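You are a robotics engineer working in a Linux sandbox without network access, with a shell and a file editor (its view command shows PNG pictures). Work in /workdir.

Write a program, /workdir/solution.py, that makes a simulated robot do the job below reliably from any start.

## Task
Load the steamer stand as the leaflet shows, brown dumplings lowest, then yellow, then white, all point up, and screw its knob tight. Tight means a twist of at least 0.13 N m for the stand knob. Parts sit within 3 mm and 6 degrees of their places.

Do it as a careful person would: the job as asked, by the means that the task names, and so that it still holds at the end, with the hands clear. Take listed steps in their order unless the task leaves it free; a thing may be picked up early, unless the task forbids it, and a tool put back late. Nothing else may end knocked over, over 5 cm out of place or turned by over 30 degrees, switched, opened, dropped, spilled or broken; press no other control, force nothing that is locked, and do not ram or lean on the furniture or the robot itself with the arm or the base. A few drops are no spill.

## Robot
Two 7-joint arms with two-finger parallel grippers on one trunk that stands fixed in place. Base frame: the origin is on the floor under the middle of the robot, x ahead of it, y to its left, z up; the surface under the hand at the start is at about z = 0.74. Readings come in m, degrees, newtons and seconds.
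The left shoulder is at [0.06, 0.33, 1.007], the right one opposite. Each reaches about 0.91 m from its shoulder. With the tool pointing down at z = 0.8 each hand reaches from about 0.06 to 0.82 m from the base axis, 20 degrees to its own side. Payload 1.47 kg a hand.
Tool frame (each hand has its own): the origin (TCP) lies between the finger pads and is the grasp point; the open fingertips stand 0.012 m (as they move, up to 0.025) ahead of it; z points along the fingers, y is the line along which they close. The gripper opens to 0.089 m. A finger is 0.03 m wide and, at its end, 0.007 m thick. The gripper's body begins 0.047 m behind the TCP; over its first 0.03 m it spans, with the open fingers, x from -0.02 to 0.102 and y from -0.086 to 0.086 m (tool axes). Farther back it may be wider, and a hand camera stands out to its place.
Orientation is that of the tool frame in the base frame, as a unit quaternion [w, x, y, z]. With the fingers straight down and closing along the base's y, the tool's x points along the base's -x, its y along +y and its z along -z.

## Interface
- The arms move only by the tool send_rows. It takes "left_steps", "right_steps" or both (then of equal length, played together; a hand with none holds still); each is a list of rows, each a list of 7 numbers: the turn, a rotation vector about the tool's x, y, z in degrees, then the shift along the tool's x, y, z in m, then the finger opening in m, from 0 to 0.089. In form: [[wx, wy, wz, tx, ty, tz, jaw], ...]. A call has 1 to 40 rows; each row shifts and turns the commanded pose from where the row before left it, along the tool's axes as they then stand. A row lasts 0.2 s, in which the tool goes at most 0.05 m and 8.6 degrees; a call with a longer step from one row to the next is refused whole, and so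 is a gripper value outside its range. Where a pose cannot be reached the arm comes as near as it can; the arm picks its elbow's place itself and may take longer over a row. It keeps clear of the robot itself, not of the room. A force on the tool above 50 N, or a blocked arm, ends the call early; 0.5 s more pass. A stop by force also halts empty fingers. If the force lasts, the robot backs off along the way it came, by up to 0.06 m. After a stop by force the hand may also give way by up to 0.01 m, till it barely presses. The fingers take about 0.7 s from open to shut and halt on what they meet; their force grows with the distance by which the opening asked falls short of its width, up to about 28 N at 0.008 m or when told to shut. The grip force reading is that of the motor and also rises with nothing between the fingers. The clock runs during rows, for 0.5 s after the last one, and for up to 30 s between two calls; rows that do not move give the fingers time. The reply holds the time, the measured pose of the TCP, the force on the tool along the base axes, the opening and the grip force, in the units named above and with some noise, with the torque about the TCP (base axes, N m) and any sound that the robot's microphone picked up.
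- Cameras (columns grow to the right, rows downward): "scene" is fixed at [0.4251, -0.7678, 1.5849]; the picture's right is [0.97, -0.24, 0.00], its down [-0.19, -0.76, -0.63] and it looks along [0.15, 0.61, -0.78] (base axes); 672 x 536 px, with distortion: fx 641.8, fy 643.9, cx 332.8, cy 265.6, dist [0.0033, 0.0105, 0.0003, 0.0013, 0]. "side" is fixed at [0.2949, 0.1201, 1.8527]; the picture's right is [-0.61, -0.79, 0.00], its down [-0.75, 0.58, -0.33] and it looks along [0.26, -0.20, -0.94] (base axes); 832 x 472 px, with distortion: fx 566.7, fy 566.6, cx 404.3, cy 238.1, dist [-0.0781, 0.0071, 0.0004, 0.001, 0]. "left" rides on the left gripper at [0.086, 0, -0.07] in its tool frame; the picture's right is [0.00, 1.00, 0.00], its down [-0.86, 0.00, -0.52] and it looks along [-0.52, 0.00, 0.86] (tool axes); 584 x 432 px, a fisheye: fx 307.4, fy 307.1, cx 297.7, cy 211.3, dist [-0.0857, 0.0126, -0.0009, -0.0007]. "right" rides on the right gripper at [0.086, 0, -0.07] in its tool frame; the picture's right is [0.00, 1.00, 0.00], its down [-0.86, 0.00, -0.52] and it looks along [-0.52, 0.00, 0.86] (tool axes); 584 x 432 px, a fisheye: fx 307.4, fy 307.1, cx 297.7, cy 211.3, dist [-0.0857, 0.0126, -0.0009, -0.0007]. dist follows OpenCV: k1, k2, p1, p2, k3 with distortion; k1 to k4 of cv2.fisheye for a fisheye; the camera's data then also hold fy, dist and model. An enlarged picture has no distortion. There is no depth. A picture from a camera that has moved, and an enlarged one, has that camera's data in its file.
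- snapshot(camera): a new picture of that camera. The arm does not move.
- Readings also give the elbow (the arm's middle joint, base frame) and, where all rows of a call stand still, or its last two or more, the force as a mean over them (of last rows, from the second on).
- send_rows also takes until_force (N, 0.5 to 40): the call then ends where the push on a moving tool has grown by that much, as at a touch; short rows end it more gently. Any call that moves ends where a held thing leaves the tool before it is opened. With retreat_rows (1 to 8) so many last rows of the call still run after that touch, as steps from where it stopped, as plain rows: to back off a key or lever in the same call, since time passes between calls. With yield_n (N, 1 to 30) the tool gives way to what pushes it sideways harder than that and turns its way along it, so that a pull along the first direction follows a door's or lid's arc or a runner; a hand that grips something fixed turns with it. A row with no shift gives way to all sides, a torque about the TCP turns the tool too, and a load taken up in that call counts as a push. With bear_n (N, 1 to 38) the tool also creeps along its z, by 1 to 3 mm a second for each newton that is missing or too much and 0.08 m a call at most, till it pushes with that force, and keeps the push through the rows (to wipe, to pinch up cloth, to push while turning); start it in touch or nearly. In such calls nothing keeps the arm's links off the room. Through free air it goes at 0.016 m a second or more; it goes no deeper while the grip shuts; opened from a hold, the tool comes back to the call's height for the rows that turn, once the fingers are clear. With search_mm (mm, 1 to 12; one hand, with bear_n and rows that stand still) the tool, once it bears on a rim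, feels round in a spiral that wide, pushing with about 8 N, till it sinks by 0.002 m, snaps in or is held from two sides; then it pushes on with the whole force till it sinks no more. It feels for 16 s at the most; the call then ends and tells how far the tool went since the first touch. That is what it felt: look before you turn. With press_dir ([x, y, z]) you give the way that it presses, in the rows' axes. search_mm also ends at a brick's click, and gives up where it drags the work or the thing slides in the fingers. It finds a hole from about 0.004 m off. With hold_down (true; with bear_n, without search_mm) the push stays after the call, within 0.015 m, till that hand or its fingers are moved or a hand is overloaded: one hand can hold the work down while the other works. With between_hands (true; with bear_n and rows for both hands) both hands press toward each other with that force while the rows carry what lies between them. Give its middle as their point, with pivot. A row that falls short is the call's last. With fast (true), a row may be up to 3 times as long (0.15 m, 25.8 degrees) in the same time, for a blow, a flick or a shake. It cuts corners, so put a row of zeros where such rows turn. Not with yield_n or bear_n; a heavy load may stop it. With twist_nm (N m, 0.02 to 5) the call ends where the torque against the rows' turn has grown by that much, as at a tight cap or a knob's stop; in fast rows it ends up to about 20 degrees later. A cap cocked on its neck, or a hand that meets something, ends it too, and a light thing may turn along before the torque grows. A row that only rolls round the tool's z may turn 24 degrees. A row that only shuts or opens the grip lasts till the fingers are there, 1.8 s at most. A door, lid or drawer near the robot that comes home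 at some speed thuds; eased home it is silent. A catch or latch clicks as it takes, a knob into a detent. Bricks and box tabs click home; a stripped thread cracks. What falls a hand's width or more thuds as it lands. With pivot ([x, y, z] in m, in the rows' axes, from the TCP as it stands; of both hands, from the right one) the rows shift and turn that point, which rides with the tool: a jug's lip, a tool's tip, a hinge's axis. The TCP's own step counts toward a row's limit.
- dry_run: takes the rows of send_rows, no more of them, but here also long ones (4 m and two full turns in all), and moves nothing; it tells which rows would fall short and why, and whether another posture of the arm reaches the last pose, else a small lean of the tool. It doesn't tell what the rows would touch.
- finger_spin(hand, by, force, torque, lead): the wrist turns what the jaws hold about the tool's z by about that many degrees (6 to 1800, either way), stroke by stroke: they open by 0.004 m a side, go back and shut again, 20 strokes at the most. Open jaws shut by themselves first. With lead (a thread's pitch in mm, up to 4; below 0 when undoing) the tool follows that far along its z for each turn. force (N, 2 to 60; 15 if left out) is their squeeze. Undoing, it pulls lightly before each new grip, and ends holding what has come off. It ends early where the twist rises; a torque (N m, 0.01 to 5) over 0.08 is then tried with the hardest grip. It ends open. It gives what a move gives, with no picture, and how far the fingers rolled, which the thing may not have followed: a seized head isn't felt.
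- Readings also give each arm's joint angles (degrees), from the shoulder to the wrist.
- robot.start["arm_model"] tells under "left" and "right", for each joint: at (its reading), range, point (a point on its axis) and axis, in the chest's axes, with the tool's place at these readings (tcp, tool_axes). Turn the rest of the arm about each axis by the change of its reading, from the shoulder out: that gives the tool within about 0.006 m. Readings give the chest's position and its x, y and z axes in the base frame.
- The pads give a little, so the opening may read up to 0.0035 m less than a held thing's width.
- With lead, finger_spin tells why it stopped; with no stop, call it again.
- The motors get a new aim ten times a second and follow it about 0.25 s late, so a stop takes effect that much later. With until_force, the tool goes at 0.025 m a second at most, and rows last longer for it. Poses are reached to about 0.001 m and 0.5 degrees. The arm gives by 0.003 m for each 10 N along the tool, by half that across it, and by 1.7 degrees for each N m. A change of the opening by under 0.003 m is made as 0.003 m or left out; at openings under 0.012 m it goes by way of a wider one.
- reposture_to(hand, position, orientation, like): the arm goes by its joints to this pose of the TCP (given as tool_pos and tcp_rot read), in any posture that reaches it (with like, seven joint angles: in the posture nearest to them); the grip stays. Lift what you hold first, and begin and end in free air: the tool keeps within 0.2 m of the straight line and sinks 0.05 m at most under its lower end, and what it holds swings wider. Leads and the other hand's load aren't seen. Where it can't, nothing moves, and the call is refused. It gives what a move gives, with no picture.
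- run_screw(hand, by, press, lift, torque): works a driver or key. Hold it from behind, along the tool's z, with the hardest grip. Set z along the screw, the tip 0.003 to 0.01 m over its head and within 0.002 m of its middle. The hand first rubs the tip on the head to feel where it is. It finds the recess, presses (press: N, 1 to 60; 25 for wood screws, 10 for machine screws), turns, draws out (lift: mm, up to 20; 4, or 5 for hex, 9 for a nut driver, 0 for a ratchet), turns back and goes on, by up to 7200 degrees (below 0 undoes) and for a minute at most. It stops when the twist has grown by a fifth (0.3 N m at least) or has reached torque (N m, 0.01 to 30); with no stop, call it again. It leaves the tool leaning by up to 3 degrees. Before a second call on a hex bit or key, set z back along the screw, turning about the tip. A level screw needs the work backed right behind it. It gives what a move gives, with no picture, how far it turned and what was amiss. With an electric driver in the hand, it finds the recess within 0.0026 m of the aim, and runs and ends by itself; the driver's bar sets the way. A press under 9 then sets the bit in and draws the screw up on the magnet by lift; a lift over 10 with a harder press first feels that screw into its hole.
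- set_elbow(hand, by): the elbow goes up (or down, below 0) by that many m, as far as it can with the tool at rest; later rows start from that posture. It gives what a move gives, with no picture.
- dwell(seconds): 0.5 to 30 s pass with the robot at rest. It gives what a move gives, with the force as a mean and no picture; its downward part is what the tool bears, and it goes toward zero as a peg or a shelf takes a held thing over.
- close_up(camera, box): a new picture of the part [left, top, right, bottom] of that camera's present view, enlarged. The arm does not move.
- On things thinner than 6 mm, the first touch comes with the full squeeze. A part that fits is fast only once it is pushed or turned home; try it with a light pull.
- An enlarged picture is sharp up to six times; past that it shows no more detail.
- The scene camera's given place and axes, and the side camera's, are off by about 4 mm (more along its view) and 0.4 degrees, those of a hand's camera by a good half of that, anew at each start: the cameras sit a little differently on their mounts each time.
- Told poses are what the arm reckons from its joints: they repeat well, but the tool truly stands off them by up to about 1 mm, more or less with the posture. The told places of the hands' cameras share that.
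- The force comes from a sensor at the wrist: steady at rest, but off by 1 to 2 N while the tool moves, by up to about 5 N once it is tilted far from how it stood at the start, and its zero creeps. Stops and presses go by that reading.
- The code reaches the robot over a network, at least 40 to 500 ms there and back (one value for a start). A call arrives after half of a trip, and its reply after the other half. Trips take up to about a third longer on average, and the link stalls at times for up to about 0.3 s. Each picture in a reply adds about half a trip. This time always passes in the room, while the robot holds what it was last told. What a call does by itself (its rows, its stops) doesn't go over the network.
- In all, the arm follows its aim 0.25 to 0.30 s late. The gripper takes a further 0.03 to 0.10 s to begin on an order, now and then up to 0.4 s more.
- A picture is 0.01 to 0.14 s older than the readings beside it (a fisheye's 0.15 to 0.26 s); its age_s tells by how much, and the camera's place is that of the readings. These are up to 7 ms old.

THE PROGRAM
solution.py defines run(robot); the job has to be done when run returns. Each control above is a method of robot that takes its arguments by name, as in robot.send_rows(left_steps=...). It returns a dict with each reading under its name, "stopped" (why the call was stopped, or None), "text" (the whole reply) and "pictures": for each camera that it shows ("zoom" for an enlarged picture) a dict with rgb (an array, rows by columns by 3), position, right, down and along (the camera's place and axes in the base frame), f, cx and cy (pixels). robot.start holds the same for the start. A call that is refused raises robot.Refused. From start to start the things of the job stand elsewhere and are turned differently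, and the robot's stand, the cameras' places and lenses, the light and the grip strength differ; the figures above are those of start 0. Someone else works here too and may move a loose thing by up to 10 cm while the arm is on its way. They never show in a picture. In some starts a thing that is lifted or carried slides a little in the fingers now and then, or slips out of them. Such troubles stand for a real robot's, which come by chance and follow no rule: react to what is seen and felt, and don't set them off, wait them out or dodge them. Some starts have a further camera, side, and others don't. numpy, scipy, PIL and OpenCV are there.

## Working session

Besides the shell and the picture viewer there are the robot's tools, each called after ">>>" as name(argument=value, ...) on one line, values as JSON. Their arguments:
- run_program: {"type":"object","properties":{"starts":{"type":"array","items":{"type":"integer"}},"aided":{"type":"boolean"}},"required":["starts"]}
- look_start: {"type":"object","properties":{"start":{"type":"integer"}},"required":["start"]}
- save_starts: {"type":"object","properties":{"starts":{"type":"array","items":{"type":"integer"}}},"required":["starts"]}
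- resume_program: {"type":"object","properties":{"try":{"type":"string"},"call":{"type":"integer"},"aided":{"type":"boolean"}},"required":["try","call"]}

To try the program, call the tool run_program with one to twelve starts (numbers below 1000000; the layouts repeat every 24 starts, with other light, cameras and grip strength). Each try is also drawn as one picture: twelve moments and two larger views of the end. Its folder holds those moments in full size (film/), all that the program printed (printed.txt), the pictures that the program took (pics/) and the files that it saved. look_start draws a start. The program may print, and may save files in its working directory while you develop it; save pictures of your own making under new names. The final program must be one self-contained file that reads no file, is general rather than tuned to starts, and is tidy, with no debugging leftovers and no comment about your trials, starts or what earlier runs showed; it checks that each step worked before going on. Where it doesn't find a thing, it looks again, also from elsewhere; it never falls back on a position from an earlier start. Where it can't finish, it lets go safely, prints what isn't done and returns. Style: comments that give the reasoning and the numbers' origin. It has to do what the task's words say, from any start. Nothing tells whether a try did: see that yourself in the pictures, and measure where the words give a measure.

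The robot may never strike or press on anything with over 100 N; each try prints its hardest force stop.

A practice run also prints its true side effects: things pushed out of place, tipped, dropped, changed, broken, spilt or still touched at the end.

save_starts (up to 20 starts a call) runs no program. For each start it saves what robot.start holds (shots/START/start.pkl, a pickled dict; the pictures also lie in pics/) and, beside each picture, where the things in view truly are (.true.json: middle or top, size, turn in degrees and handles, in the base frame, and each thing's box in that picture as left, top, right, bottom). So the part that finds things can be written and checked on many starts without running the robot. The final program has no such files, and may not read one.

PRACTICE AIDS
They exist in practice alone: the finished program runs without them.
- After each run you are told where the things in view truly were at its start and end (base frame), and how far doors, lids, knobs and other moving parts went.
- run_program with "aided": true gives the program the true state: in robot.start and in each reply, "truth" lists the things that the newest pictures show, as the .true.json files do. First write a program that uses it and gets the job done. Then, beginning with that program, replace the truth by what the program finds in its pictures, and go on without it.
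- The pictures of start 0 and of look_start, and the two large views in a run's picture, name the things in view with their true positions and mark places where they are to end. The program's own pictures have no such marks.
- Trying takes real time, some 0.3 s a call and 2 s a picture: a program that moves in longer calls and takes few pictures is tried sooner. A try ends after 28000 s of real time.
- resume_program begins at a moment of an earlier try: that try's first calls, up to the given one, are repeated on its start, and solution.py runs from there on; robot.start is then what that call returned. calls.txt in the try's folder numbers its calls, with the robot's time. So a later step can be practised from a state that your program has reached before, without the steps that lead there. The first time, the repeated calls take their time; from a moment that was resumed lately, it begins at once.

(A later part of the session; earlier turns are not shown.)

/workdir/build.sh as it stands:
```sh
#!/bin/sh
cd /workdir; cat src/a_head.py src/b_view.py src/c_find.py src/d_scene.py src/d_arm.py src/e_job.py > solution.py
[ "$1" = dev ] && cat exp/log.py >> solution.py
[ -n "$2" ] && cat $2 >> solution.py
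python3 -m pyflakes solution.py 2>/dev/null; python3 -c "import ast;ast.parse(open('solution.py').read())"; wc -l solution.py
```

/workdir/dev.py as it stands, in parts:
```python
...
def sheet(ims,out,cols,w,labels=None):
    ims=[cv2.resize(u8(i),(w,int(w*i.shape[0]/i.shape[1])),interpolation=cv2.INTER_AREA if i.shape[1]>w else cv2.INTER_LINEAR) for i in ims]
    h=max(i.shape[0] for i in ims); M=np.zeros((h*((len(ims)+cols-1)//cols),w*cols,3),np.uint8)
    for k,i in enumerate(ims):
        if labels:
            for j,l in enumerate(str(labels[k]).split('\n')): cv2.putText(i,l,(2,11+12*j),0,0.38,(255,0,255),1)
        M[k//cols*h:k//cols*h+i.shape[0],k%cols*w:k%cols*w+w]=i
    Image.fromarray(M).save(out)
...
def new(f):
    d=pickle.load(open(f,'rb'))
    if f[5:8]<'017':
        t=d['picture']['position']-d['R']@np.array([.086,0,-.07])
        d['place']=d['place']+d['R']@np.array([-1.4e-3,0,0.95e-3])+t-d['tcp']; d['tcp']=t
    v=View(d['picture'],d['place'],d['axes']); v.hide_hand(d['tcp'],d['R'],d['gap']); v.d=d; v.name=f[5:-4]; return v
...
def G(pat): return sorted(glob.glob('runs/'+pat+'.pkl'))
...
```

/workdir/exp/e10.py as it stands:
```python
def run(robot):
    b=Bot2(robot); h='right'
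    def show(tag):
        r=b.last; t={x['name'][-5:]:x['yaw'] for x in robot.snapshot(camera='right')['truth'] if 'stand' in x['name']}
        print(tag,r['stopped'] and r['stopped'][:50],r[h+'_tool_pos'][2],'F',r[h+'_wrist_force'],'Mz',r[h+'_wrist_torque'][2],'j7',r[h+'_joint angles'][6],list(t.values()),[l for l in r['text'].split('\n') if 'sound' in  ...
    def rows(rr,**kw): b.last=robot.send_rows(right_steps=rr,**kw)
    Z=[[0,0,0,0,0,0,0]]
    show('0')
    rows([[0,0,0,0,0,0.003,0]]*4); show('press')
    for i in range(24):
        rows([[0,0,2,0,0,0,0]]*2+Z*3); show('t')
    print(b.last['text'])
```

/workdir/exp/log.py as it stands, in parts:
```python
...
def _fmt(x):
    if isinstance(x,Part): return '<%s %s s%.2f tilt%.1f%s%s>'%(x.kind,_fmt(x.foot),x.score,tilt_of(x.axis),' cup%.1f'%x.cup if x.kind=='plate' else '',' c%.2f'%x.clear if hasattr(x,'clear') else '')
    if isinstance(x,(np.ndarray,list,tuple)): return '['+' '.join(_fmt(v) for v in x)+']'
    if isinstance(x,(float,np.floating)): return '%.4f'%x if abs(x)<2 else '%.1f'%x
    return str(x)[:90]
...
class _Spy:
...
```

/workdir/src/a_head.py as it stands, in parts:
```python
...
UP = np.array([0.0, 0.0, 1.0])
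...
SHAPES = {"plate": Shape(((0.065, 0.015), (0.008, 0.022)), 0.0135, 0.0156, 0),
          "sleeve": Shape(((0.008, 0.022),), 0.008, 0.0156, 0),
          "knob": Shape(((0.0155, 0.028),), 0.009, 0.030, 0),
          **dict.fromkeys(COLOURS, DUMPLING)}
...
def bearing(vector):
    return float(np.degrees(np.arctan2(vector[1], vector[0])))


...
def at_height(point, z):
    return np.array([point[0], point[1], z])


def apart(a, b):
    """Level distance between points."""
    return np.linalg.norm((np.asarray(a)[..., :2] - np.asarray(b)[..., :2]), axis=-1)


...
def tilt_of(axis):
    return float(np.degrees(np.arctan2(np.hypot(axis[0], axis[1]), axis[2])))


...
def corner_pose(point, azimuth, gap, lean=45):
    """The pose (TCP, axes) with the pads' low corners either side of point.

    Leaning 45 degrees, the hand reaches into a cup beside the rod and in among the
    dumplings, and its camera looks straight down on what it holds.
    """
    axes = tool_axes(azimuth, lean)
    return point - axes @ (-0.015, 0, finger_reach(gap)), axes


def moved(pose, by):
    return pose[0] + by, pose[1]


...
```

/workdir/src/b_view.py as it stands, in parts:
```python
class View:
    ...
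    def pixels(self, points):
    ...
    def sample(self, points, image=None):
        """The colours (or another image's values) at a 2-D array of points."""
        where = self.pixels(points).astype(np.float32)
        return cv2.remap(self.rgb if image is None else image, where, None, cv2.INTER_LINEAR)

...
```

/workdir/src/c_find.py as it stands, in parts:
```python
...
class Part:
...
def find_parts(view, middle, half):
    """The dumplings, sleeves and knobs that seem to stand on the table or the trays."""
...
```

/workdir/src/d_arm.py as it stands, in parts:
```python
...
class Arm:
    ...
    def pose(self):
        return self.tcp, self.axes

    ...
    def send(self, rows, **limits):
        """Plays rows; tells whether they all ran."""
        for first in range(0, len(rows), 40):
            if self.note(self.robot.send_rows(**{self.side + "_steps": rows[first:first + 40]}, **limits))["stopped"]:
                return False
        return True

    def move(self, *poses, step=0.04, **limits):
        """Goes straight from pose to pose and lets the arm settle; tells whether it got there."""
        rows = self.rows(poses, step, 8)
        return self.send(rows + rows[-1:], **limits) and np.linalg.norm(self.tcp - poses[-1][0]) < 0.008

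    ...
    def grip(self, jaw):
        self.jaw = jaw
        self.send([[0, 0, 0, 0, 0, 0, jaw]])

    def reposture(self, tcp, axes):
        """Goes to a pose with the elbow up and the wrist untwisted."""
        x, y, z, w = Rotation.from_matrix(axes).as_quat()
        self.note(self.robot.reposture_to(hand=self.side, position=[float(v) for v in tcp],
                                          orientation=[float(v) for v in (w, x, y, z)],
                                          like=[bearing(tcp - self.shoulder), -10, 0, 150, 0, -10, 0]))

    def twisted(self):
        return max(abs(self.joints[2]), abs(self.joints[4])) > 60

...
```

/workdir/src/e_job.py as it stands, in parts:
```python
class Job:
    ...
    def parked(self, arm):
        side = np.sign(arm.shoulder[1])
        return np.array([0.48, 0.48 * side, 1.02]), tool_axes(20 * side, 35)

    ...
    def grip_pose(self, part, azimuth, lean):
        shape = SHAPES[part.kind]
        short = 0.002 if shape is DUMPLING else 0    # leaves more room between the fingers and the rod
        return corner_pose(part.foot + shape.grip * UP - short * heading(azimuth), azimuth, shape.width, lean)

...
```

View /workdir/runs/027_start24/film.png

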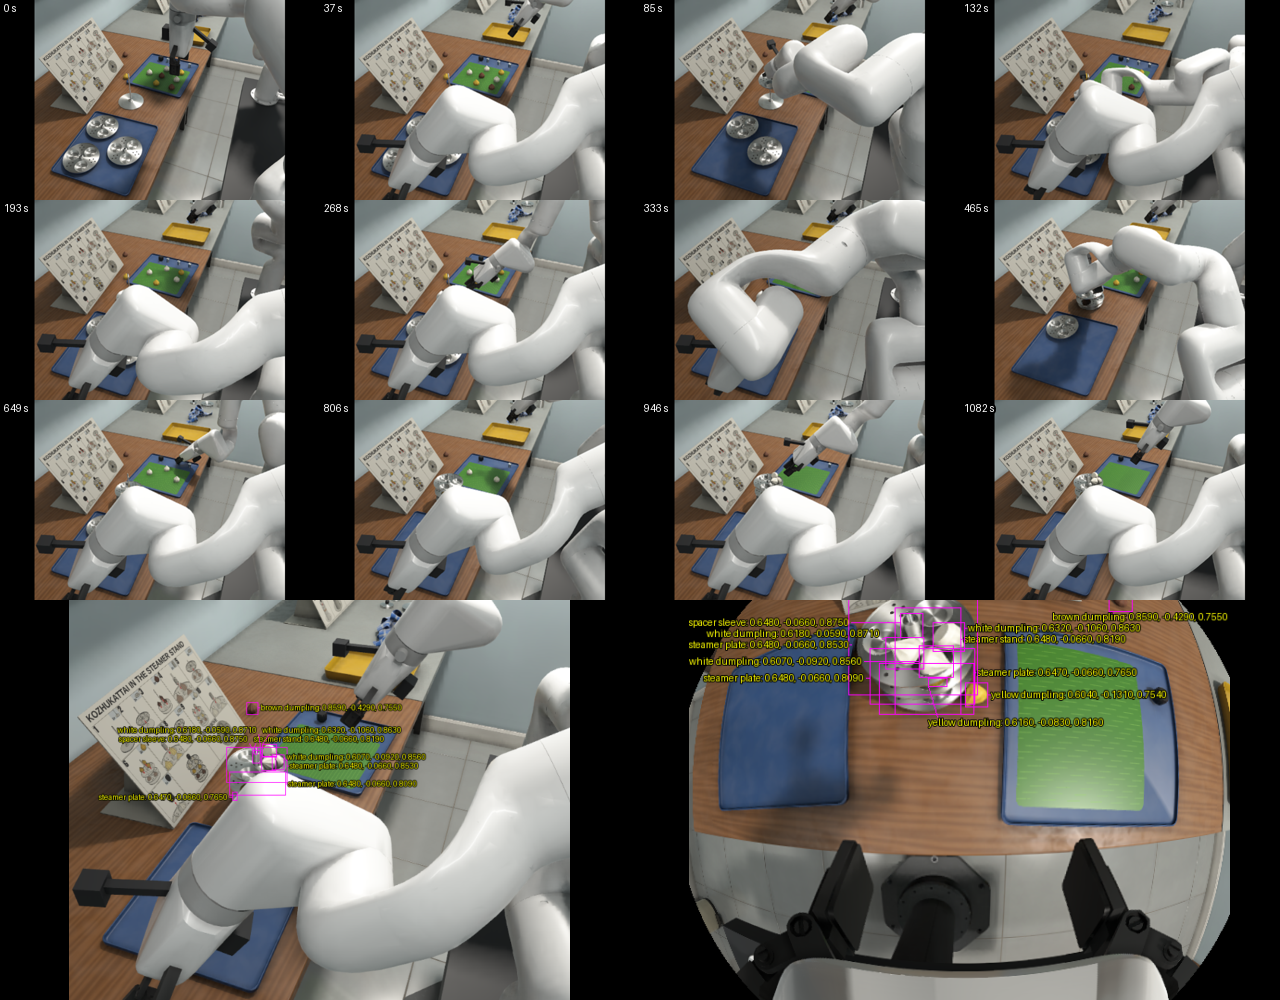

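```bash
cd /workdir && cat > exp/s1.py <<'E'

def run(robot):
    r=_Spy(robot); job=Job(r); arm=job.right
    job.left.move((at_height(job.left.tcp,1.1),job.left.axes)); job.left.reposture(*job.parked(job.left))
    arm.move((at_height(arm.tcp,1.1),arm.axes)); arm.reposture(*job.parked(arm))
    out=open('slip.txt','w')
    def T(): return arm.reply.get('truth') or robot.start['truth']
    def say(*a): out.write(' '.join(_fmt(x) for x in a)+'\n'); out.flush()
    for n in range(45):
        name,jaw=[('dumpling',.029),('dumpling',.028),('sleeve',0)][n%3]
        sh=SHAPES['sleeve' if jaw==0 else 'white']
        C=[t for t in T() if name in t['name'] and t['tilt']<3 and t['centre'][0]<.72 and abs(t['centre'][2]-.757)<.004
           and all(u is t or apart(u['centre'],t['centre'])>(.1 if 'stand' in u['name'] or 'plate' in u['name'] else .055) for u in T())]
        if not C: say('none',name); continue
        t=C[(n//3+3*(n%3))%len(C)]
        def cur(): 
            return min([u for u in T() if u['name']==t['name']] or [t],key=lambda u:np.linalg.norm(np.array(u['centre'])-c))
        for _ in range(2):
            c=np.array(t['centre']); foot=at_height(c,c[2]-(0.011 if jaw==0 else .0155))
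            az=bearing(foot-arm.shoulder); pose=job.grip_pose(Part('sleeve' if jaw==0 else 'white',foot),az,45)
            arm.jaw=sh.width+.015
            arm.move((at_height(arm.tcp,max(arm.tcp[2],pose[0][2]+.05)),arm.axes),moved(pose,.05*UP))
            if apart(cur()['centre'],c)<.003: break
            t=cur()
        if not arm.move(pose,step=.01,until_force=4) or apart(cur()['centre'],c)>.004: say('blocked'); arm.move(moved(pose,.05*UP)); continue
        arm.grip(jaw); g0=(arm.gap,arm.squeeze); arm.send([[0,0,0,0,0,0,jaw]]*3); g1=(arm.gap,arm.squeeze)
        off=np.array(cur()['centre'])-arm.tcp; t0=arm.reply['time_s']; ev=[]
        for k,d in enumerate([(0,0,.02),(0,0,.045),(0,.05,.045),(0,-.05,.045),(0,0,.045),(0,0,.045),(0,0,.02),(0,0,.002)]):
            ok=arm.move(moved(pose,np.array(d)),step=.015)
            c=arm.tcp+off; u=cur(); e=(np.array(u['centre'])-c)*1e3
            if not ok or np.linalg.norm(e)>1.6 or u['tilt']>2:
                ev.append('k%d t%.1f %s e%s tilt%d g%.4f f%.1f %s'%(k,arm.reply['time_s']-t0,'' if ok else arm.reply['stopped'][11:17],np.round(e).astype(int).tolist(),u['tilt'],arm.gap,arm.squeeze,arm.reply.get('heard','')))
                off=np.array(u['centre'])-arm.tcp
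            if np.linalg.norm(e)>12: break
        say(n,name,jaw,g0,g1,'|'.join(ev[:3]))
        arm.grip(sh.width+.012); arm.move((at_height(arm.tcp,pose[0][2]+.05),arm.axes))
        if arm.twisted(): arm.move(job.parked(arm)); arm.reposture(*job.parked(arm))
E
./build.sh dev exp/s1.py
```

```text
1242 solution.py
```

>>> run_program(starts=[24,27,29], aided=true)

```text
start 24: the program ran to its end; ended at 1131 s after 619 calls; force stops 0; side effects: none; picture: runs/028_start24/film.png
truly, at the start (base frame, m): steamer stand middle [0.645, -0.067, 0.819], turned -99.0 degrees; steamer plate middle [0.534, 0.206, 0.755], turned -87.0 degrees; brown dumpling middle [0.496, -0.224, 0.759], turned 87.0 degrees; brown dumpling middle [0.577, -0.298, 0.759], turned 127.0 degrees; brown dumpling middle [0.863, -0.426, 0.755], turned 159.0 degrees; spacer sleeve middle [0.465, -0.445, 0.755], turned 87.0 degrees; steamer plate middle [0.668, 0.293, 0.755], turned -87.0 degrees; yellow dumpling middle [0.581, -0.228, 0.759], turned 96.0 degrees; yellow dumpling middle [0.752, -0.227, 0.755], turned 174.0 degrees; yellow dumpling middle [0.489, -0.364, 0.759], turned 176.0 degrees; spacer sleeve middle [0.531, -0.449, 0.755], turned 87.0 degrees; steamer plate middle [0.676, 0.133, 0.755], turned -87.0 degrees; white dumpling middle [0.65, -0.302, 0.759], turned -157.0 degrees; white dumpling middle [0.492, -0.294, 0.759], turned 145.0 degrees; white dumpling middle [0.574, -0.368, 0.759], turned -175.0 degrees; spacer sleeve middle [0.597, -0.452, 0.755], turned 87.0 degrees
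truly, at the end (base frame, m): steamer stand middle [0.645, -0.067, 0.819], turned -99.0 degrees; steamer plate middle [0.534, 0.206, 0.755], turned -87.0 degrees; brown dumpling middle [0.496, -0.225, 0.759], turned 86.0 degrees; brown dumpling middle [0.563, -0.255, 0.755], turned -88.0 degrees; brown dumpling middle [0.863, -0.426, 0.755], turned 159.0 degrees; spacer sleeve middle [0.465, -0.443, 0.755], turned 89.0 degrees; steamer plate middle [0.668, 0.293, 0.755], turned -87.0 degrees; yellow dumpling middle [0.583, -0.228, 0.759], turned 98.0 degrees; yellow dumpling middle [0.752, -0.227, 0.755], turned 174.0 degrees; yellow dumpling middle [0.489, -0.364, 0.759], turned 176.0 degrees; spacer sleeve middle [0.531, -0.448, 0.755], turned 90.0 degrees; steamer plate middle [0.676, 0.133, 0.755], turned -87.0 degrees; white dumpling middle [0.669, -0.25, 0.755], turned 117.0 degrees; white dumpling middle [0.491, -0.293, 0.759], turned 147.0 degrees; white dumpling middle [0.572, -0.366, 0.759], turned -175.0 degrees; spacer sleeve middle [0.597, -0.452, 0.755], turned 92.0 degrees

start 27: the program ran to its end; ended at 1074 s after 634 calls; force stops 0; side effects: none; picture: runs/028_start27/film.png
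truly, at the start (base frame, m): steamer stand middle [0.551, -0.021, 0.819], turned -94.0 degrees; steamer plate middle [0.474, 0.252, 0.755], turned -92.0 degrees; brown dumpling middle [0.45, -0.18, 0.759], turned 90.0 degrees; brown dumpling middle [0.535, -0.25, 0.759], turned 130.0 degrees; brown dumpling middle [0.714, -0.142, 0.755], turned 134.0 degrees; spacer sleeve middle [0.43, -0.403, 0.755], turned 90.0 degrees; steamer plate middle [0.633, 0.347, 0.755], turned 8.0 degrees; yellow dumpling middle [0.535, -0.18, 0.759], turned 99.0 degrees; yellow dumpling middle [0.657, -0.408, 0.759], turned 29.0 degrees; yellow dumpling middle [0.45, -0.32, 0.759], turned 179.0 degrees; spacer sleeve middle [0.496, -0.403, 0.755], turned 90.0 degrees; steamer plate middle [0.619, 0.177, 0.755], turned 180.0 degrees; white dumpling middle [0.616, -0.264, 0.759], turned -120.0 degrees; white dumpling middle [0.45, -0.25, 0.759], turned 148.0 degrees; white dumpling middle [0.535, -0.32, 0.759], turned -172.0 degrees; spacer sleeve middle [0.562, -0.403, 0.755], turned 90.0 degrees
truly, at the end (base frame, m): steamer stand middle [0.551, -0.021, 0.819], turned -94.0 degrees; steamer plate middle [0.474, 0.252, 0.755], turned -92.0 degrees; brown dumpling middle [0.451, -0.178, 0.759], turned 92.0 degrees; brown dumpling middle [0.536, -0.249, 0.759], turned 132.0 degrees; brown dumpling middle [0.713, -0.139, 0.755], turned 130.0 degrees; spacer sleeve middle [0.429, -0.401, 0.755], turned 94.0 degrees; steamer plate middle [0.633, 0.347, 0.755], turned 8.0 degrees; yellow dumpling middle [0.535, -0.178, 0.759], turned 98.0 degrees; yellow dumpling middle [0.657, -0.407, 0.759], turned 29.0 degrees; yellow dumpling middle [0.449, -0.32, 0.759], turned 180.0 degrees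; spacer sleeve middle [0.495, -0.399, 0.755], turned 96.0 degrees; steamer plate middle [0.619, 0.177, 0.755], turned 180.0 degrees; white dumpling middle [0.616, -0.264, 0.759], turned -120.0 degrees; white dumpling middle [0.449, -0.249, 0.759], turned 147.0 degrees; white dumpling middle [0.535, -0.318, 0.759], turned -174.0 degrees; spacer sleeve middle [0.562, -0.403, 0.755], turned 97.0 degrees

start 29: the program ran to its end; ended at 979 s after 606 calls; force stops 0; side effects: none; picture: runs/028_start29/film.png
truly, at the start (base frame, m): steamer stand middle [0.594, 0.107, 0.819], turned -7.0 degrees; steamer plate middle [0.536, 0.366, 0.755], turned -94.0 degrees; brown dumpling middle [0.488, -0.049, 0.759], turned 92.0 degrees; brown dumpling middle [0.576, -0.116, 0.759], turned 132.0 degrees; brown dumpling middle [0.708, -0.224, 0.759], turned 129.0 degrees; spacer sleeve middle [0.477, -0.273, 0.755], turned 92.0 degrees; steamer plate middle [0.679, 0.436, 0.755], turned -94.0 degrees; yellow dumpling middle [0.573, -0.046, 0.759], turned 101.0 degrees; yellow dumpling middle [0.824, -0.184, 0.755], turned 61.0 degrees; yellow dumpling middle [0.494, -0.189, 0.759], turned -179.0 degrees; spacer sleeve middle [0.543, -0.27, 0.755], turned 92.0 degrees; steamer plate middle [0.668, 0.276, 0.755], turned -94.0 degrees; white dumpling middle [0.759, -0.063, 0.755], turned -147.0 degrees; white dumpling middle [0.491, -0.119, 0.759], turned 150.0 degrees; white dumpling middle [0.579, -0.186, 0.759], turned -170.0 degrees; spacer sleeve middle [0.609, -0.268, 0.755], turned 92.0 degrees
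truly, at the end (base frame, m): steamer stand middle [0.594, 0.107, 0.819], turned -7.0 degrees; steamer plate middle [0.536, 0.366, 0.755], turned -94.0 degrees; brown dumpling middle [0.438, -0.02, 0.758], turned 174.0 degrees; brown dumpling middle [0.565, -0.158, 0.755], turned -151.0 degrees; brown dumpling middle [0.708, -0.222, 0.759], turned 144.0 degrees; spacer sleeve middle [0.477, -0.272, 0.755], turned 83.0 degrees; steamer plate middle [0.679, 0.436, 0.755], turned -94.0 degrees; yellow dumpling middle [0.611, -0.063, 0.755], turned 115.0 degrees; yellow dumpling middle [0.824, -0.184, 0.755], turned 61.0 degrees; yellow dumpling middle [0.497, -0.149, 0.759], turned 176.0 degrees; spacer sleeve middle [0.543, -0.269, 0.755], turned 82.0 degrees; steamer plate middle [0.668, 0.276, 0.755], turned -94.0 degrees; white dumpling middle [0.759, -0.063, 0.755], turned -147.0 degrees; white dumpling middle [0.49, -0.115, 0.759], turned 146.0 degrees; white dumpling middle [0.579, -0.186, 0.759], turned -170.0 degrees; spacer sleeve middle [0.606, -0.266, 0.755], turned 82.0 degrees
```

```bash
cd /workdir; for s in 24 27 29; do echo == $s; cat runs/028_start$s/slip.txt | sed 's/dumpling/d/; s/0\.0//g' | awk 'NF>7||NF<4' | cut -c1-210; grep -c . runs/028_start$s/slip.txt; done
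```

```text
== 24
1 d 280 [289 2.4] [289 2.6] k0 t1.5 row 4  e[-1, 1, -20] tilt0 g276 f0.1 
21 d 290 [296 2.0] [296 1.6000] k5 t11.2  e[1, -1, 1] tilt0 g296 f1.7 
24 d 290 [296 1.2000] [296 2.1] k3 t7.0 row 6  e[-15, 63, -49] tilt130 g289 f0.1 
26 sleeve 0 [156 27.9] [156 27.8] k1 t3.2  e[1, 0, -6] tilt1 g156 f27.8 
28 d 280 [272 15.7] [289 3.5] k3 t6.9 row 5  e[18, 64, -49] tilt130 g276 f0.2 
32 sleeve 0 [156 27.8] [156 27.8] k3 t7.7  e[-1, 0, 0] tilt3 g156 f28.3 |k4 t9.7  e[0, 0, 0] tilt3 g156 f27.7 |k5 t11.
45
== 27
45
== 29
3 d 290 [297 1.5000] [297 0.8000] k1 t2.8 row 4  e[-11, -42, -49] tilt130 g288 f 
9 d 290 [297 1.5000] [297 1.3000] k2 t4.1 row 6  e[3, -11, -44] tilt0 g288 f0.1 
27 d 290 [297 2.1] [297 1.4000] k2 t3.9 row 4  e[-41, -16, -47] tilt99 g288 f0.1 
31 d 280 [288 1.9000] [288 2.1] k6 t11.1 row 4  e[2, 1, -21] tilt0 g277 f0.1 
39 d 290 [291 1.5000] [291 1.5000] k3 t6.5 row 8  e[37, 28, -48] tilt130 g288 f 
42 d 290 [291 1.5000] [291 1.1000] k0 t1.3 row 4  e[1, 1, -19] tilt0 g288 f0.1 
45
```

```bash
cd /workdir && python3 - <<'E'
s=open('exp/s1.py').read()
s=s.replace("range(45)","range(24)")
s=s.replace("pose=job.grip_pose(Part('sleeve' if jaw==0 else 'white',foot),az,45)","pose=corner_pose(foot+.0018*UP,az,sh.width)")
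s=s.replace("[(0,0,.02),(0,0,.045),(0,.05,.045),(0,-.05,.045),(0,0,.045),(0,0,.045),(0,0,.02),(0,0,.002)]","[(0,0,.055)]+[(0,.05,.055),(0,-.05,.055)]*6+[(0,0,.055)]")
s=s.replace("step=.015)\n            c=arm","step=.008)\n            c=arm")
s=s.replace("np.linalg.norm(e)>1.6 or u['tilt']>2:","np.linalg.norm(e)>1.8 or abs(u['tilt']-tl)>1.5:").replace("ev=[]","ev=[]; tl=0").replace("                off=np.array(u['centre'])-arm.tcp\n","                off=np.array(u['centre'])-arm.tcp; tl=u['tilt']\n")
s=s.replace("if np.linalg.norm(e)>12: break\n","if np.linalg.norm(e)>25: break\n        else: arm.move((pose[0]+(-off[2]+foot[2]+(.012 if jaw==0 else .0165)-pose[0][2])*UP,pose[1]),step=.015)\n")
s=s.replace("say(n,name,jaw,g0,g1,'|'.join(ev[:3]))","say(n,name,jaw,g1,'T%d'%(arm.reply['time_s']-t0),*ev[:4])")
open('exp/s2.py','w').write(s)
E
./build.sh dev exp/s2.py
```

```text
1243 solution.py
```

>>> run_program(starts=[24,29,28,25], aided=true)

```text
start 24: the program ran to its end; ended at 1520 s after 508 calls; force stops 0; side effects: none; picture: runs/029_start24/film.png
truly, at the start (base frame, m): steamer stand middle [0.645, -0.067, 0.819], turned -99.0 degrees; steamer plate middle [0.534, 0.206, 0.755], turned -87.0 degrees; brown dumpling middle [0.496, -0.224, 0.759], turned 87.0 degrees; brown dumpling middle [0.577, -0.298, 0.759], turned 127.0 degrees; brown dumpling middle [0.863, -0.426, 0.755], turned 159.0 degrees; spacer sleeve middle [0.465, -0.445, 0.755], turned 87.0 degrees; steamer plate middle [0.668, 0.293, 0.755], turned -87.0 degrees; yellow dumpling middle [0.581, -0.228, 0.759], turned 96.0 degrees; yellow dumpling middle [0.752, -0.227, 0.755], turned 174.0 degrees; yellow dumpling middle [0.489, -0.364, 0.759],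 turned 176.0 degrees; spacer sleeve middle [0.531, -0.449, 0.755], turned 87.0 degrees; steamer plate middle [0.676, 0.133, 0.755], turned -87.0 degrees; white dumpling middle [0.65, -0.302, 0.759], turned -157.0 degrees; white dumpling middle [0.492, -0.294, 0.759], turned 145.0 degrees; white dumpling middle [0.574, -0.368, 0.759], turned -175.0 degrees; spacer sleeve middle [0.597, -0.452, 0.755], turned 87.0 degrees
truly, at the end (base frame, m): steamer stand middle [0.645, -0.067, 0.819], turned -99.0 degrees; steamer plate middle [0.534, 0.206, 0.755], turned -87.0 degrees; brown dumpling middle [0.497, -0.223, 0.759], turned 89.0 degrees; brown dumpling middle [0.578, -0.298, 0.759], turned 127.0 degrees; brown dumpling middle [0.863, -0.426, 0.755], turned 159.0 degrees; spacer sleeve middle [0.464, -0.445, 0.755], turned 89.0 degrees; steamer plate middle [0.668, 0.293, 0.755], turned -87.0 degrees; yellow dumpling middle [0.581, -0.227, 0.759], turned 97.0 degrees; yellow dumpling middle [0.752, -0.227, 0.755], turned 174.0 degrees; yellow dumpling middle [0.489, -0.364, 0.759], turned -179.0 degrees; spacer sleeve middle [0.528, -0.446, 0.755], turned 92.0 degrees; steamer plate middle [0.676, 0.133, 0.755], turned -87.0 degrees; white dumpling middle [0.649, -0.303, 0.759], turned -153.0 degrees; white dumpling middle [0.492, -0.293, 0.759], turned 145.0 degrees; white dumpling middle [0.574, -0.367, 0.759], turned -175.0 degrees; spacer sleeve middle [0.598, -0.452, 0.755], turned 90.0 degrees

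start 29: the program ran to its end; ended at 1408 s after 508 calls; force stops 0; side effects: none; picture: runs/029_start29/film.png
truly, at the start (base frame, m): steamer stand middle [0.594, 0.107, 0.819], turned -7.0 degrees; steamer plate middle [0.536, 0.366, 0.755], turned -94.0 degrees; brown dumpling middle [0.488, -0.049, 0.759], turned 92.0 degrees; brown dumpling middle [0.576, -0.116, 0.759], turned 132.0 degrees; brown dumpling middle [0.708, -0.224, 0.759], turned 129.0 degrees; spacer sleeve middle [0.477, -0.273, 0.755], turned 92.0 degrees; steamer plate middle [0.679, 0.436, 0.755], turned -94.0 degrees; yellow dumpling middle [0.573, -0.046, 0.759], turned 101.0 degrees; yellow dumpling middle [0.824, -0.184, 0.755], turned 61.0 degrees; yellow dumpling middle [0.494, -0.189, 0.759], turned -179.0 degrees; spacer sleeve middle [0.543, -0.27, 0.755], turned 92.0 degrees; steamer plate middle [0.668, 0.276, 0.755], turned -94.0 degrees; white dumpling middle [0.759, -0.063, 0.755], turned -147.0 degrees; white dumpling middle [0.491, -0.119, 0.759], turned 150.0 degrees; white dumpling middle [0.579, -0.186, 0.759], turned -170.0 degrees; spacer sleeve middle [0.609, -0.268, 0.755], turned 92.0 degrees
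truly, at the end (base frame, m): steamer stand middle [0.594, 0.107, 0.819], turned -7.0 degrees; steamer plate middle [0.536, 0.366, 0.755], turned -94.0 degrees; brown dumpling middle [0.488, -0.05, 0.759], turned 93.0 degrees; brown dumpling middle [0.576, -0.115, 0.759], turned 133.0 degrees; brown dumpling middle [0.708, -0.224, 0.759], turned 128.0 degrees; spacer sleeve middle [0.477, -0.273, 0.755], turned 84.0 degrees; steamer plate middle [0.679, 0.436, 0.755], turned -94.0 degrees; yellow dumpling middle [0.574, -0.046, 0.759], turned 101.0 degrees; yellow dumpling middle [0.824, -0.184, 0.755], turned 61.0 degrees; yellow dumpling middle [0.494, -0.189, 0.759], turned -177.0 degrees; spacer sleeve middle [0.541, -0.269, 0.755], turned 83.0 degrees; steamer plate middle [0.668, 0.276, 0.755], turned -94.0 degrees; white dumpling middle [0.759, -0.063, 0.755], turned -147.0 degrees; white dumpling middle [0.489, -0.119, 0.759], turned 144.0 degrees; white dumpling middle [0.579, -0.187, 0.759], turned -170.0 degrees; spacer sleeve middle [0.609, -0.269, 0.755], turned 89.0 degrees

start 28: the program ran to its end; ended at 1441 s after 508 calls; force stops 0; side effects: none; picture: runs/029_start28/film.png
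truly, at the start (base frame, m): steamer stand middle [0.61, 0.127, 0.819], turned -74.0 degrees; steamer plate middle [0.536, 0.417, 0.755], turned -91.0 degrees; brown dumpling middle [0.488, -0.031, 0.759], turned 89.0 degrees; brown dumpling middle [0.571, -0.103, 0.759], turned 129.0 degrees; brown dumpling middle [0.687, -0.225, 0.759], turned 109.0 degrees; spacer sleeve middle [0.462, -0.253, 0.755], turned 89.0 degrees; steamer plate middle [0.675, 0.494, 0.755], turned -91.0 degrees; yellow dumpling middle [0.573, -0.033, 0.759], turned 98.0 degrees; yellow dumpling middle [0.756, -0.054, 0.755], turned -80.0 degrees; yellow dumpling middle [0.484, -0.171, 0.759], turned 178.0 degrees; spacer sleeve middle [0.528, -0.255, 0.755], turned 89.0 degrees; steamer plate middle [0.673, 0.334, 0.755], turned -91.0 degrees; white dumpling middle [0.695, -0.084, 0.759], turned 164.0 degrees; white dumpling middle [0.486, -0.101, 0.759], turned 147.0 degrees; white dumpling middle [0.569, -0.173, 0.759], turned -173.0 degrees; spacer sleeve middle [0.594, -0.257, 0.755], turned 89.0 degrees
truly, at the end (base frame, m): steamer stand middle [0.61, 0.127, 0.819], turned -74.0 degrees; steamer plate middle [0.536, 0.417, 0.755], turned -91.0 degrees; brown dumpling middle [0.488, -0.032, 0.759], turned 88.0 degrees; brown dumpling middle [0.57, -0.102, 0.759], turned 126.0 degrees; brown dumpling middle [0.687, -0.226, 0.759], turned 109.0 degrees; spacer sleeve middle [0.461, -0.253, 0.755], turned 87.0 degrees; steamer plate middle [0.675, 0.494, 0.755], turned -91.0 degrees; yellow dumpling middle [0.573, -0.032, 0.759], turned 97.0 degrees; yellow dumpling middle [0.756, -0.054, 0.755], turned -80.0 degrees; yellow dumpling middle [0.486, -0.17, 0.759], turned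 175.0 degrees; spacer sleeve middle [0.527, -0.255, 0.755], turned 85.0 degrees; steamer plate middle [0.673, 0.334, 0.755], turned -91.0 degrees; white dumpling middle [0.694, -0.082, 0.759], turned 164.0 degrees; white dumpling middle [0.487, -0.102, 0.759], turned 146.0 degrees; white dumpling middle [0.569, -0.172, 0.759], turned -172.0 degrees; spacer sleeve middle [0.594, -0.257, 0.755], turned 85.0 degrees

start 25: the program ran to its end; ended at 1287 s after 446 calls; force stops 0; side effects: none; picture: runs/029_start25/film.png
truly, at the start (base frame, m): steamer stand middle [0.628, 0.048, 0.819], turned -89.0 degrees; steamer plate middle [0.536, 0.312, 0.755], turned -85.0 degrees; brown dumpling middle [0.493, -0.084, 0.759], turned 90.0 degrees; brown dumpling middle [0.579, -0.153, 0.759], turned 130.0 degrees; brown dumpling middle [0.65, -0.127, 0.759], turned 98.0 degrees; spacer sleeve middle [0.474, -0.307, 0.755], turned 90.0 degrees; steamer plate middle [0.665, 0.405, 0.755], turned -85.0 degrees; yellow dumpling middle [0.578, -0.083, 0.759], turned 99.0 degrees; yellow dumpling middle [0.65, -0.281, 0.759], turned 96.0 degrees; yellow dumpling middle [0.494, -0.224, 0.759], turned 179.0 degrees; spacer sleeve middle [0.54, -0.307, 0.755], turned 90.0 degrees; steamer plate middle [0.681, 0.246, 0.755], turned -85.0 degrees; white dumpling middle [0.647, -0.062, 0.759], turned -148.0 degrees; white dumpling middle [0.494, -0.154, 0.759], turned 148.0 degrees; white dumpling middle [0.579, -0.223, 0.759], turned -172.0 degrees; spacer sleeve middle [0.606, -0.306, 0.755], turned 90.0 degrees
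truly, at the end (base frame, m): steamer stand middle [0.628, 0.048, 0.819], turned -89.0 degrees; steamer plate middle [0.536, 0.312, 0.755], turned -85.0 degrees; brown dumpling middle [0.494, -0.084, 0.759], turned 91.0 degrees; brown dumpling middle [0.58, -0.154, 0.759], turned 131.0 degrees; brown dumpling middle [0.651, -0.127, 0.759], turned 99.0 degrees; spacer sleeve middle [0.561, -0.277, 0.755], turned 90.0 degrees; steamer plate middle [0.665, 0.405, 0.755], turned -85.0 degrees; yellow dumpling middle [0.579, -0.084, 0.759], turned 99.0 degrees; yellow dumpling middle [0.65, -0.281, 0.759], turned 96.0 degrees; yellow dumpling middle [0.495, -0.225, 0.759], turned 179.0 degrees; spacer sleeve middle [0.542, -0.308, 0.755], turned 86.0 degrees; steamer plate middle [0.681, 0.246, 0.755], turned -85.0 degrees; white dumpling middle [0.648, -0.063, 0.759], turned -147.0 degrees; white dumpling middle [0.494, -0.156, 0.759], turned 148.0 degrees; white dumpling middle [0.58, -0.223, 0.759], turned -172.0 degrees; spacer sleeve middle [0.606, -0.306, 0.755], turned 90.0 degrees
```

```bash
cd /workdir; for s in 24 29 28 25; do echo == $s; cat runs/029_start$s/slip.txt | sed 's/dumpling/d/; s/0\.0//g' | awk 'NF>6||NF<4' | cut -c1-210; grep -c . runs/029_start$s/slip.txt; done
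```

```text
== 24
4 d 280 [300 4.5] T51 k10 t39.3  e[-1, -1, 0] tilt2 g293 f2.5 
5 sleeve 0 [156 27.6] T51 k3 t12.8  e[-2, 1, -1] tilt1 g156 f27.7 
9 d 290 [300 1.7000] T51 k3 t12.8  e[0, 0, -2] tilt3 g300 f2.5 
11 sleeve 0 [156 28.0] T51 k10 t39.4  e[-2, 1, 0] tilt1 g156 f28.1 
12 d 290 [296 2.1] T51 k12 t47.0  e[-2, 1, -1] tilt3 g296 f1.7 
14 sleeve 0 [156 27.7] T51 k0 t2.6  e[0, 1, -5] tilt2 g156 f27.4 
18 d 290 [296 1.3000] T51 k8 t31.7  e[-1, -1, -1] tilt5 g296 f2.5 
23 sleeve 0 [156 27.8] T51 k0 t2.6  e[0, 0, -3] tilt1 g156 f27.5 
24
== 29
6 d 290 [297 1.4000] T48 k7 t26.1  e[-1, 0, -1] tilt2 g297 f1.4  k12 t44.0  e[0, -1, -1] tilt5 g297 f0.9 
21 d 290 [297 2.0] T48 k9 t33.3  e[-2, -1, 0] tilt3 g297 f1.0 
23 sleeve 0 [157 27.6] T48 k13 t46.4  e[-3, -1, 0] tilt0 g157 f27.5 
24
== 28
2 sleeve 0 [155 27.6] T49 k2 t8.6  e[-2, 0, -1] tilt0 g155 f27.7 
3 d 290 [296 1.9000] T49 k10 t37.7  e[-2, 0, 0] tilt2 g296 f1.5 
4 d 280 [292 1.5000] T49 k1 t4.9  e[0, 1, -2] tilt2 g292 f2.2 
6 d 290 [296 1.6000] T49 k5 t19.5  e[0, 1, 0] tilt3 g296 f1.4 
9 d 290 [296 1.4000] T44 k9 t31.6 row 4  e[0, 1, 0] tilt2 g296 f1.4 
10 d 280 [289 3.9] T49 k13 t47.5  e[0, -1, -1] tilt4 g285 f2.2 
13 d 280 [289 2.4] T49 k3 t12.2  e[0, -1, -2] tilt4 g289 f2.3 
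18 d 290 [296 1.5000] T49 k0 t2.4  e[0, 0, -1] tilt3 g296 f1.6 
24
== 25
none sleeve
none sleeve
none sleeve
24
```

```bash
cd /workdir; grep -E "knob" runs/027_start2[478]/log.txt | cut -c1-200 | head -20; cat > t10.py <<'E'
from dev import *
ims=[];L=[]
for r in ('027_start24','027_start28','027_start27'):
    V=[new(f) for f in G(r+'/v00[1-9]_survey')+G(r+'/v010_survey')]
    for v in V[4:]:
        P=[p for p in find_parts(v,v.d['point'],.24) if p.kind=='knob']
        print(v.name,[(np.round(p.foot[:2],3).tolist(),round(float(p.score),2)) for p in P])
    ims+=[V[5].rgb]
ims+=[new(f).rgb for f in G('027_start28/v072*')+G('027_start27/v069*')+G('027_start27/v072*')]
sheet(ims,'o.png',3,430)
E
python3 t10.py
```

```text
runs/027_start24/log.txt:349 835s v93 load 0.0296 1.5000 <white [0.6320 -0.0662 0.8913] s1.00 tilt0.3> <knob [0.6347 -0.0650 0.8919] s0.34 tilt18.7 c1.32> True | truth white dumpling [2.3, -0.2, -1.9]
runs/027_start24/log.txt:363 867s v96 load 0.0293 2.0 <white [0.6355 -0.0769 0.8892] s1.00 tilt0.4> <knob [0.6383 -0.0747 0.8900] s0.27 tilt22.2 c1.26> True | truth white dumpling [0.8, 1.7, -2.1] til
runs/027_start24/log.txt:378 904s v101 load 0.0283 0.0000 <white [0.6347 -0.0758 0.8904] s1.00 tilt0.1> <knob [0.6394 -0.0816 0.8911] s0.10 tilt20.8 c1.57> True | truth white dumpling [4.5, 23.7, 41.2
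runs/027_start24/log.txt:383 912s v102 placed <knob [0.6898 -0.0848 0.8461] s0.23 tilt33.0 c1.12> [0.6799 -0.0857 0.8445] | truth brown dumpling [-3.1, 9.1, 82.9] tilt 60
runs/027_start24/log.txt:393 938s v104 load 0.0293 1.2000 <white [0.5700 -0.1033 0.8897] s1.00 tilt0.2> <knob [0.5690 -0.1012 0.8897] s0.34 tilt3.0 c1.33> True | truth white dumpling [0.1, 1.1, -1.3] 
runs/027_start24/log.txt:412 976s v108 MISHAP no knob part is in sight and in reach []
runs/027_start24/log.txt:438 1025s v118 MISHAP no knob part is in sight and in reach []
runs/027_start24/log.txt:464 1081s v128 MISHAP no knob part is in sight and in reach []
runs/027_start27/log.txt:218 497s v49 load 0.0296 2.3 <white [0.5399 -0.0315 0.8891] s1.00 tilt0.2> <knob [0.5417 -0.0280 0.8902] s0.36 tilt27.8 c1.25> True | truth white dumpling [1.4, 0.9, -1.4] til
runs/027_start27/log.txt:261 597s v61 load 0.0296 1.9000 <white [0.5400 -0.0310 0.8897] s1.00 tilt0.1> <knob [0.5414 -0.0301 0.8902] s0.29 tilt19.4 c1.21> True | truth white dumpling [0.7, 3.2, -0.6] 
runs/027_start27/log.txt:266 606s v62 placed <knob [0.5961 -0.0448 0.8469] s0.28 tilt40.4 c1.23> [0.5860 -0.0363 0.8445] | truth yellow dumpling [8.3, 1.9, 41.5] tilt 0
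runs/027_start27/log.txt:276 631s v64 load 0.0296 2.0 <white [0.4789 -0.0669 0.8901] s1.00 tilt0.4> <knob [0.4795 -0.0671 0.8901] s0.38 tilt1.8 c1.35> True | truth white dumpling [0.1, -0.3, -1.9] til
runs/027_start27/log.txt:295 665s v68 fetch <knob [0.7405 -0.4141 0.7400] s0.51 tilt0.0> 0.0000 right -7.0 45
runs/027_start27/log.txt:299 678s v69 examine <knob [0.7405 -0.4141 0.7400] s0.51 tilt0.0> <knob [0.7405 -0.4128 0.7400] s0.60 tilt0.0> knob
runs/027_start27/log.txt:305 691s v70 load 0.0296 28.0 <knob [0.5250 -0.0379 0.9151] s1.00 tilt0.2> <knob [0.5253 -0.0392 0.9151] s0.51 tilt0.0> True | truth white dumpling [-9.7, 2.8, 59.1] tilt 71
runs/027_start27/log.txt:313 701s v72 knob <knob [0.5514 -0.0204 0.8910] s0.60 tilt0.0> [0.5514 -0.0204 0.7400] | truth spacer sleeve [0.4, -0.4, 30.0] tilt 3
runs/027_start28/log.txt:266 610s v64 load 0.0292 1.4000 <white [0.6014 0.1231 0.8907] s1.00 tilt0.2> <knob [0.5966 0.1178 0.8915] s0.37 tilt22.3 c1.13> True | truth white dumpling [3.3, -0.2, 1.4] ti
runs/027_start28/log.txt:271 618s v65 placed <knob [0.6049 0.1757 0.8448] s0.13 tilt13.2 c1.34> [0.6087 0.1663 0.8445] | truth yellow dumpling [-0.0, 11.2, 42.4] tilt 0
runs/027_start28/log.txt:280 642s v67 load 0.0296 1.4000 <white [0.5460 0.0739 0.8906] s1.00 tilt0.2> <knob [0.5465 0.0741 0.8906] s0.35 tilt0.9 c1.25> True | truth white dumpling [0.4, -0.6, -1.4] ti
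runs/027_start28/log.txt:301 686s v71 fetch <knob [0.7371 0.2684 0.7440] s0.22 tilt0.0> 6.3 left 4.8 45
027_start24/v005_survey [([0.647, -0.454], 0.45)]
027_start24/v006_survey [([0.493, -0.296], 0.55), ([0.643, -0.456], 0.43)]
027_start24/v007_survey [([0.648, -0.444], 0.37), ([0.96, -0.136], 0.31)]
027_start24/v008_survey [([0.654, -0.295], 0.63), ([0.834, 0.056], 0.34)]
027_start24/v009_survey [([0.839, 0.062], 0.4)]
027_start24/v010_survey [([0.491, -0.354], 0.36)]
027_start28/v005_survey []
027_start28/v006_survey []
027_start28/v007_survey []
027_start28/v008_survey []
027_start28/v009_survey [([0.49, -0.101], 0.38)]
027_start28/v010_survey []
027_start27/v005_survey [([0.747, -0.415], 0.49), ([0.734, -0.409], 0.45), ([0.667, -0.428], 0.29)]
027_start27/v006_survey [([0.741, -0.406], 0.48)]
027_start27/v007_survey [([0.741, -0.414], 0.54)]
027_start27/v008_survey [([0.62, -0.257], 0.61), ([0.932, -0.184], 0.49), ([0.858, 0.097], 0.3), ([0.678, 0.093], 0.26), ([1.013, 0.044], 0.26)]
027_start27/v009_survey []
027_start27/v010_survey []
```

View /workdir/o.png

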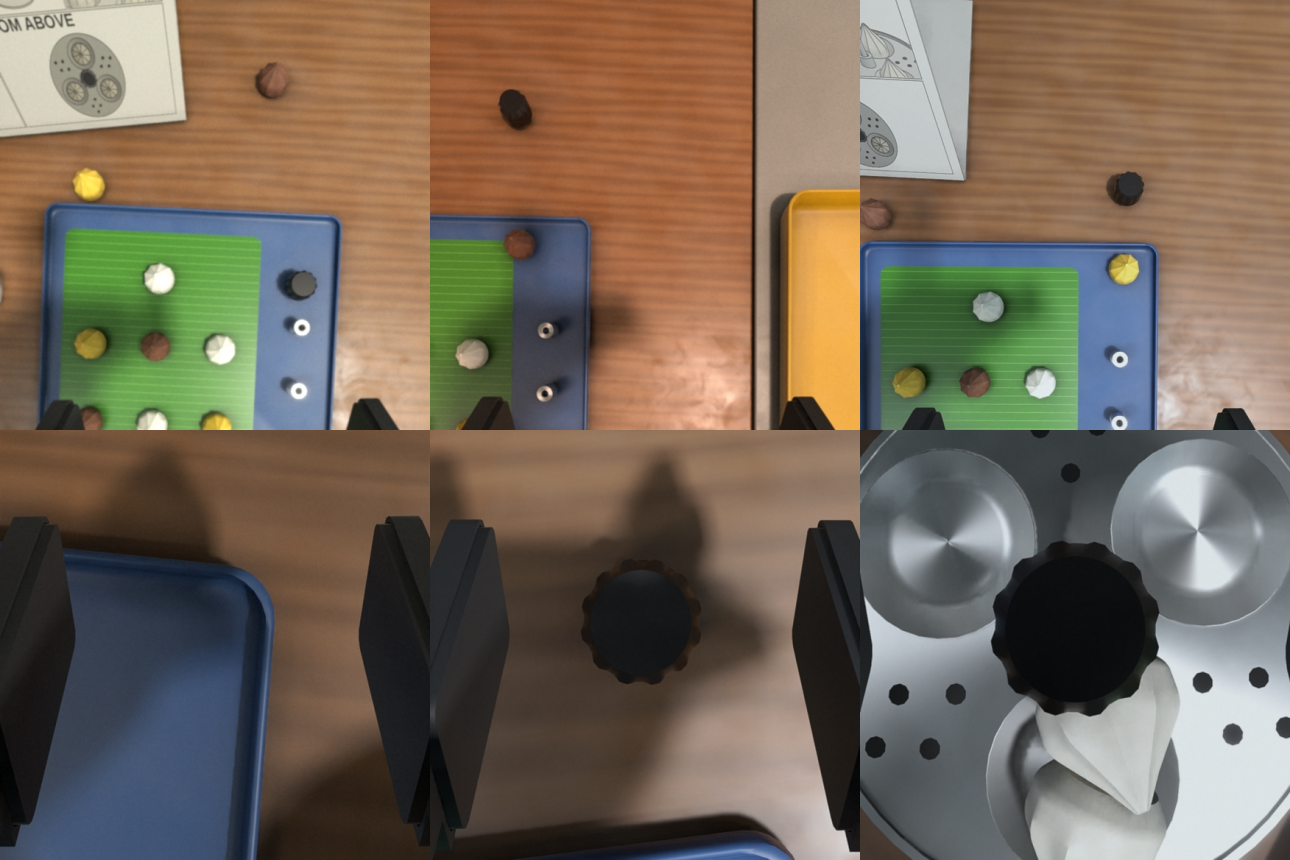

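```bash
cd /workdir && cat > t10.py <<'E'
from dev import *
def crop(v,P,half):
    c=v.pixels(np.array(P)); r=int(half*v.picture['f']/np.linalg.norm(np.array(P)-v.place))
    return cv2.getRectSubPix(v.rgb,(2*r,2*r),(float(c[0]),float(c[1])))
ims=[];L=[]
for f in G('027_start27/v0[1-6][0-9]*'):
    v=new(f); P=[.7405,-.4128,.754]; c=v.pixels(np.array(P))
    d=v.place-P
    if (c>20).all() and c[0]<v.rgb.shape[1]-20 and c[1]<v.rgb.shape[0]-20 and tilt_of(d)>25 and len(ims)<3: ims.append(crop(v,P,.03)); L.append('%s %d'%(v.name[-12:],tilt_of(d)))
for f in G('027_start2[478]/v*'):
    v=new(f)
    for t in v.d['truth']:
        if 'dumpling' in t['name'] and t['tilt']>45 and 'survey' not in f:
            c=v.pixels(np.array(t['centre']))
            if (c>60).all() and c[0]<v.rgb.shape[1]-60 and c[1]<v.rgb.shape[0]-60 and v.sample(np.array([[t['centre']]]),v.free)[0,0] and len(ims)<15: ims.append(crop(v,t['centre'],.03)); L.append('%s\nt%d y%d sl%d z%.3f'%(v.name[9:],t['tilt'],t['yaw'],tilt_of(v.place-t['centre']),t['centre'][2]))
sheet(ims,'o.png',5,230,L); print(v.d['truth'][2], v.rgb.shape)
E
python3 t10.py
```

```text
{'name': 'brown dumpling', 'centre': [0.489, -0.031, 0.759], 'size': [0.032, 0.032, 0.031], 'yaw': 89.0, 'tilt': 0, 'foot_top_z': [0.744, 0.775]} (584, 584, 3)
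```

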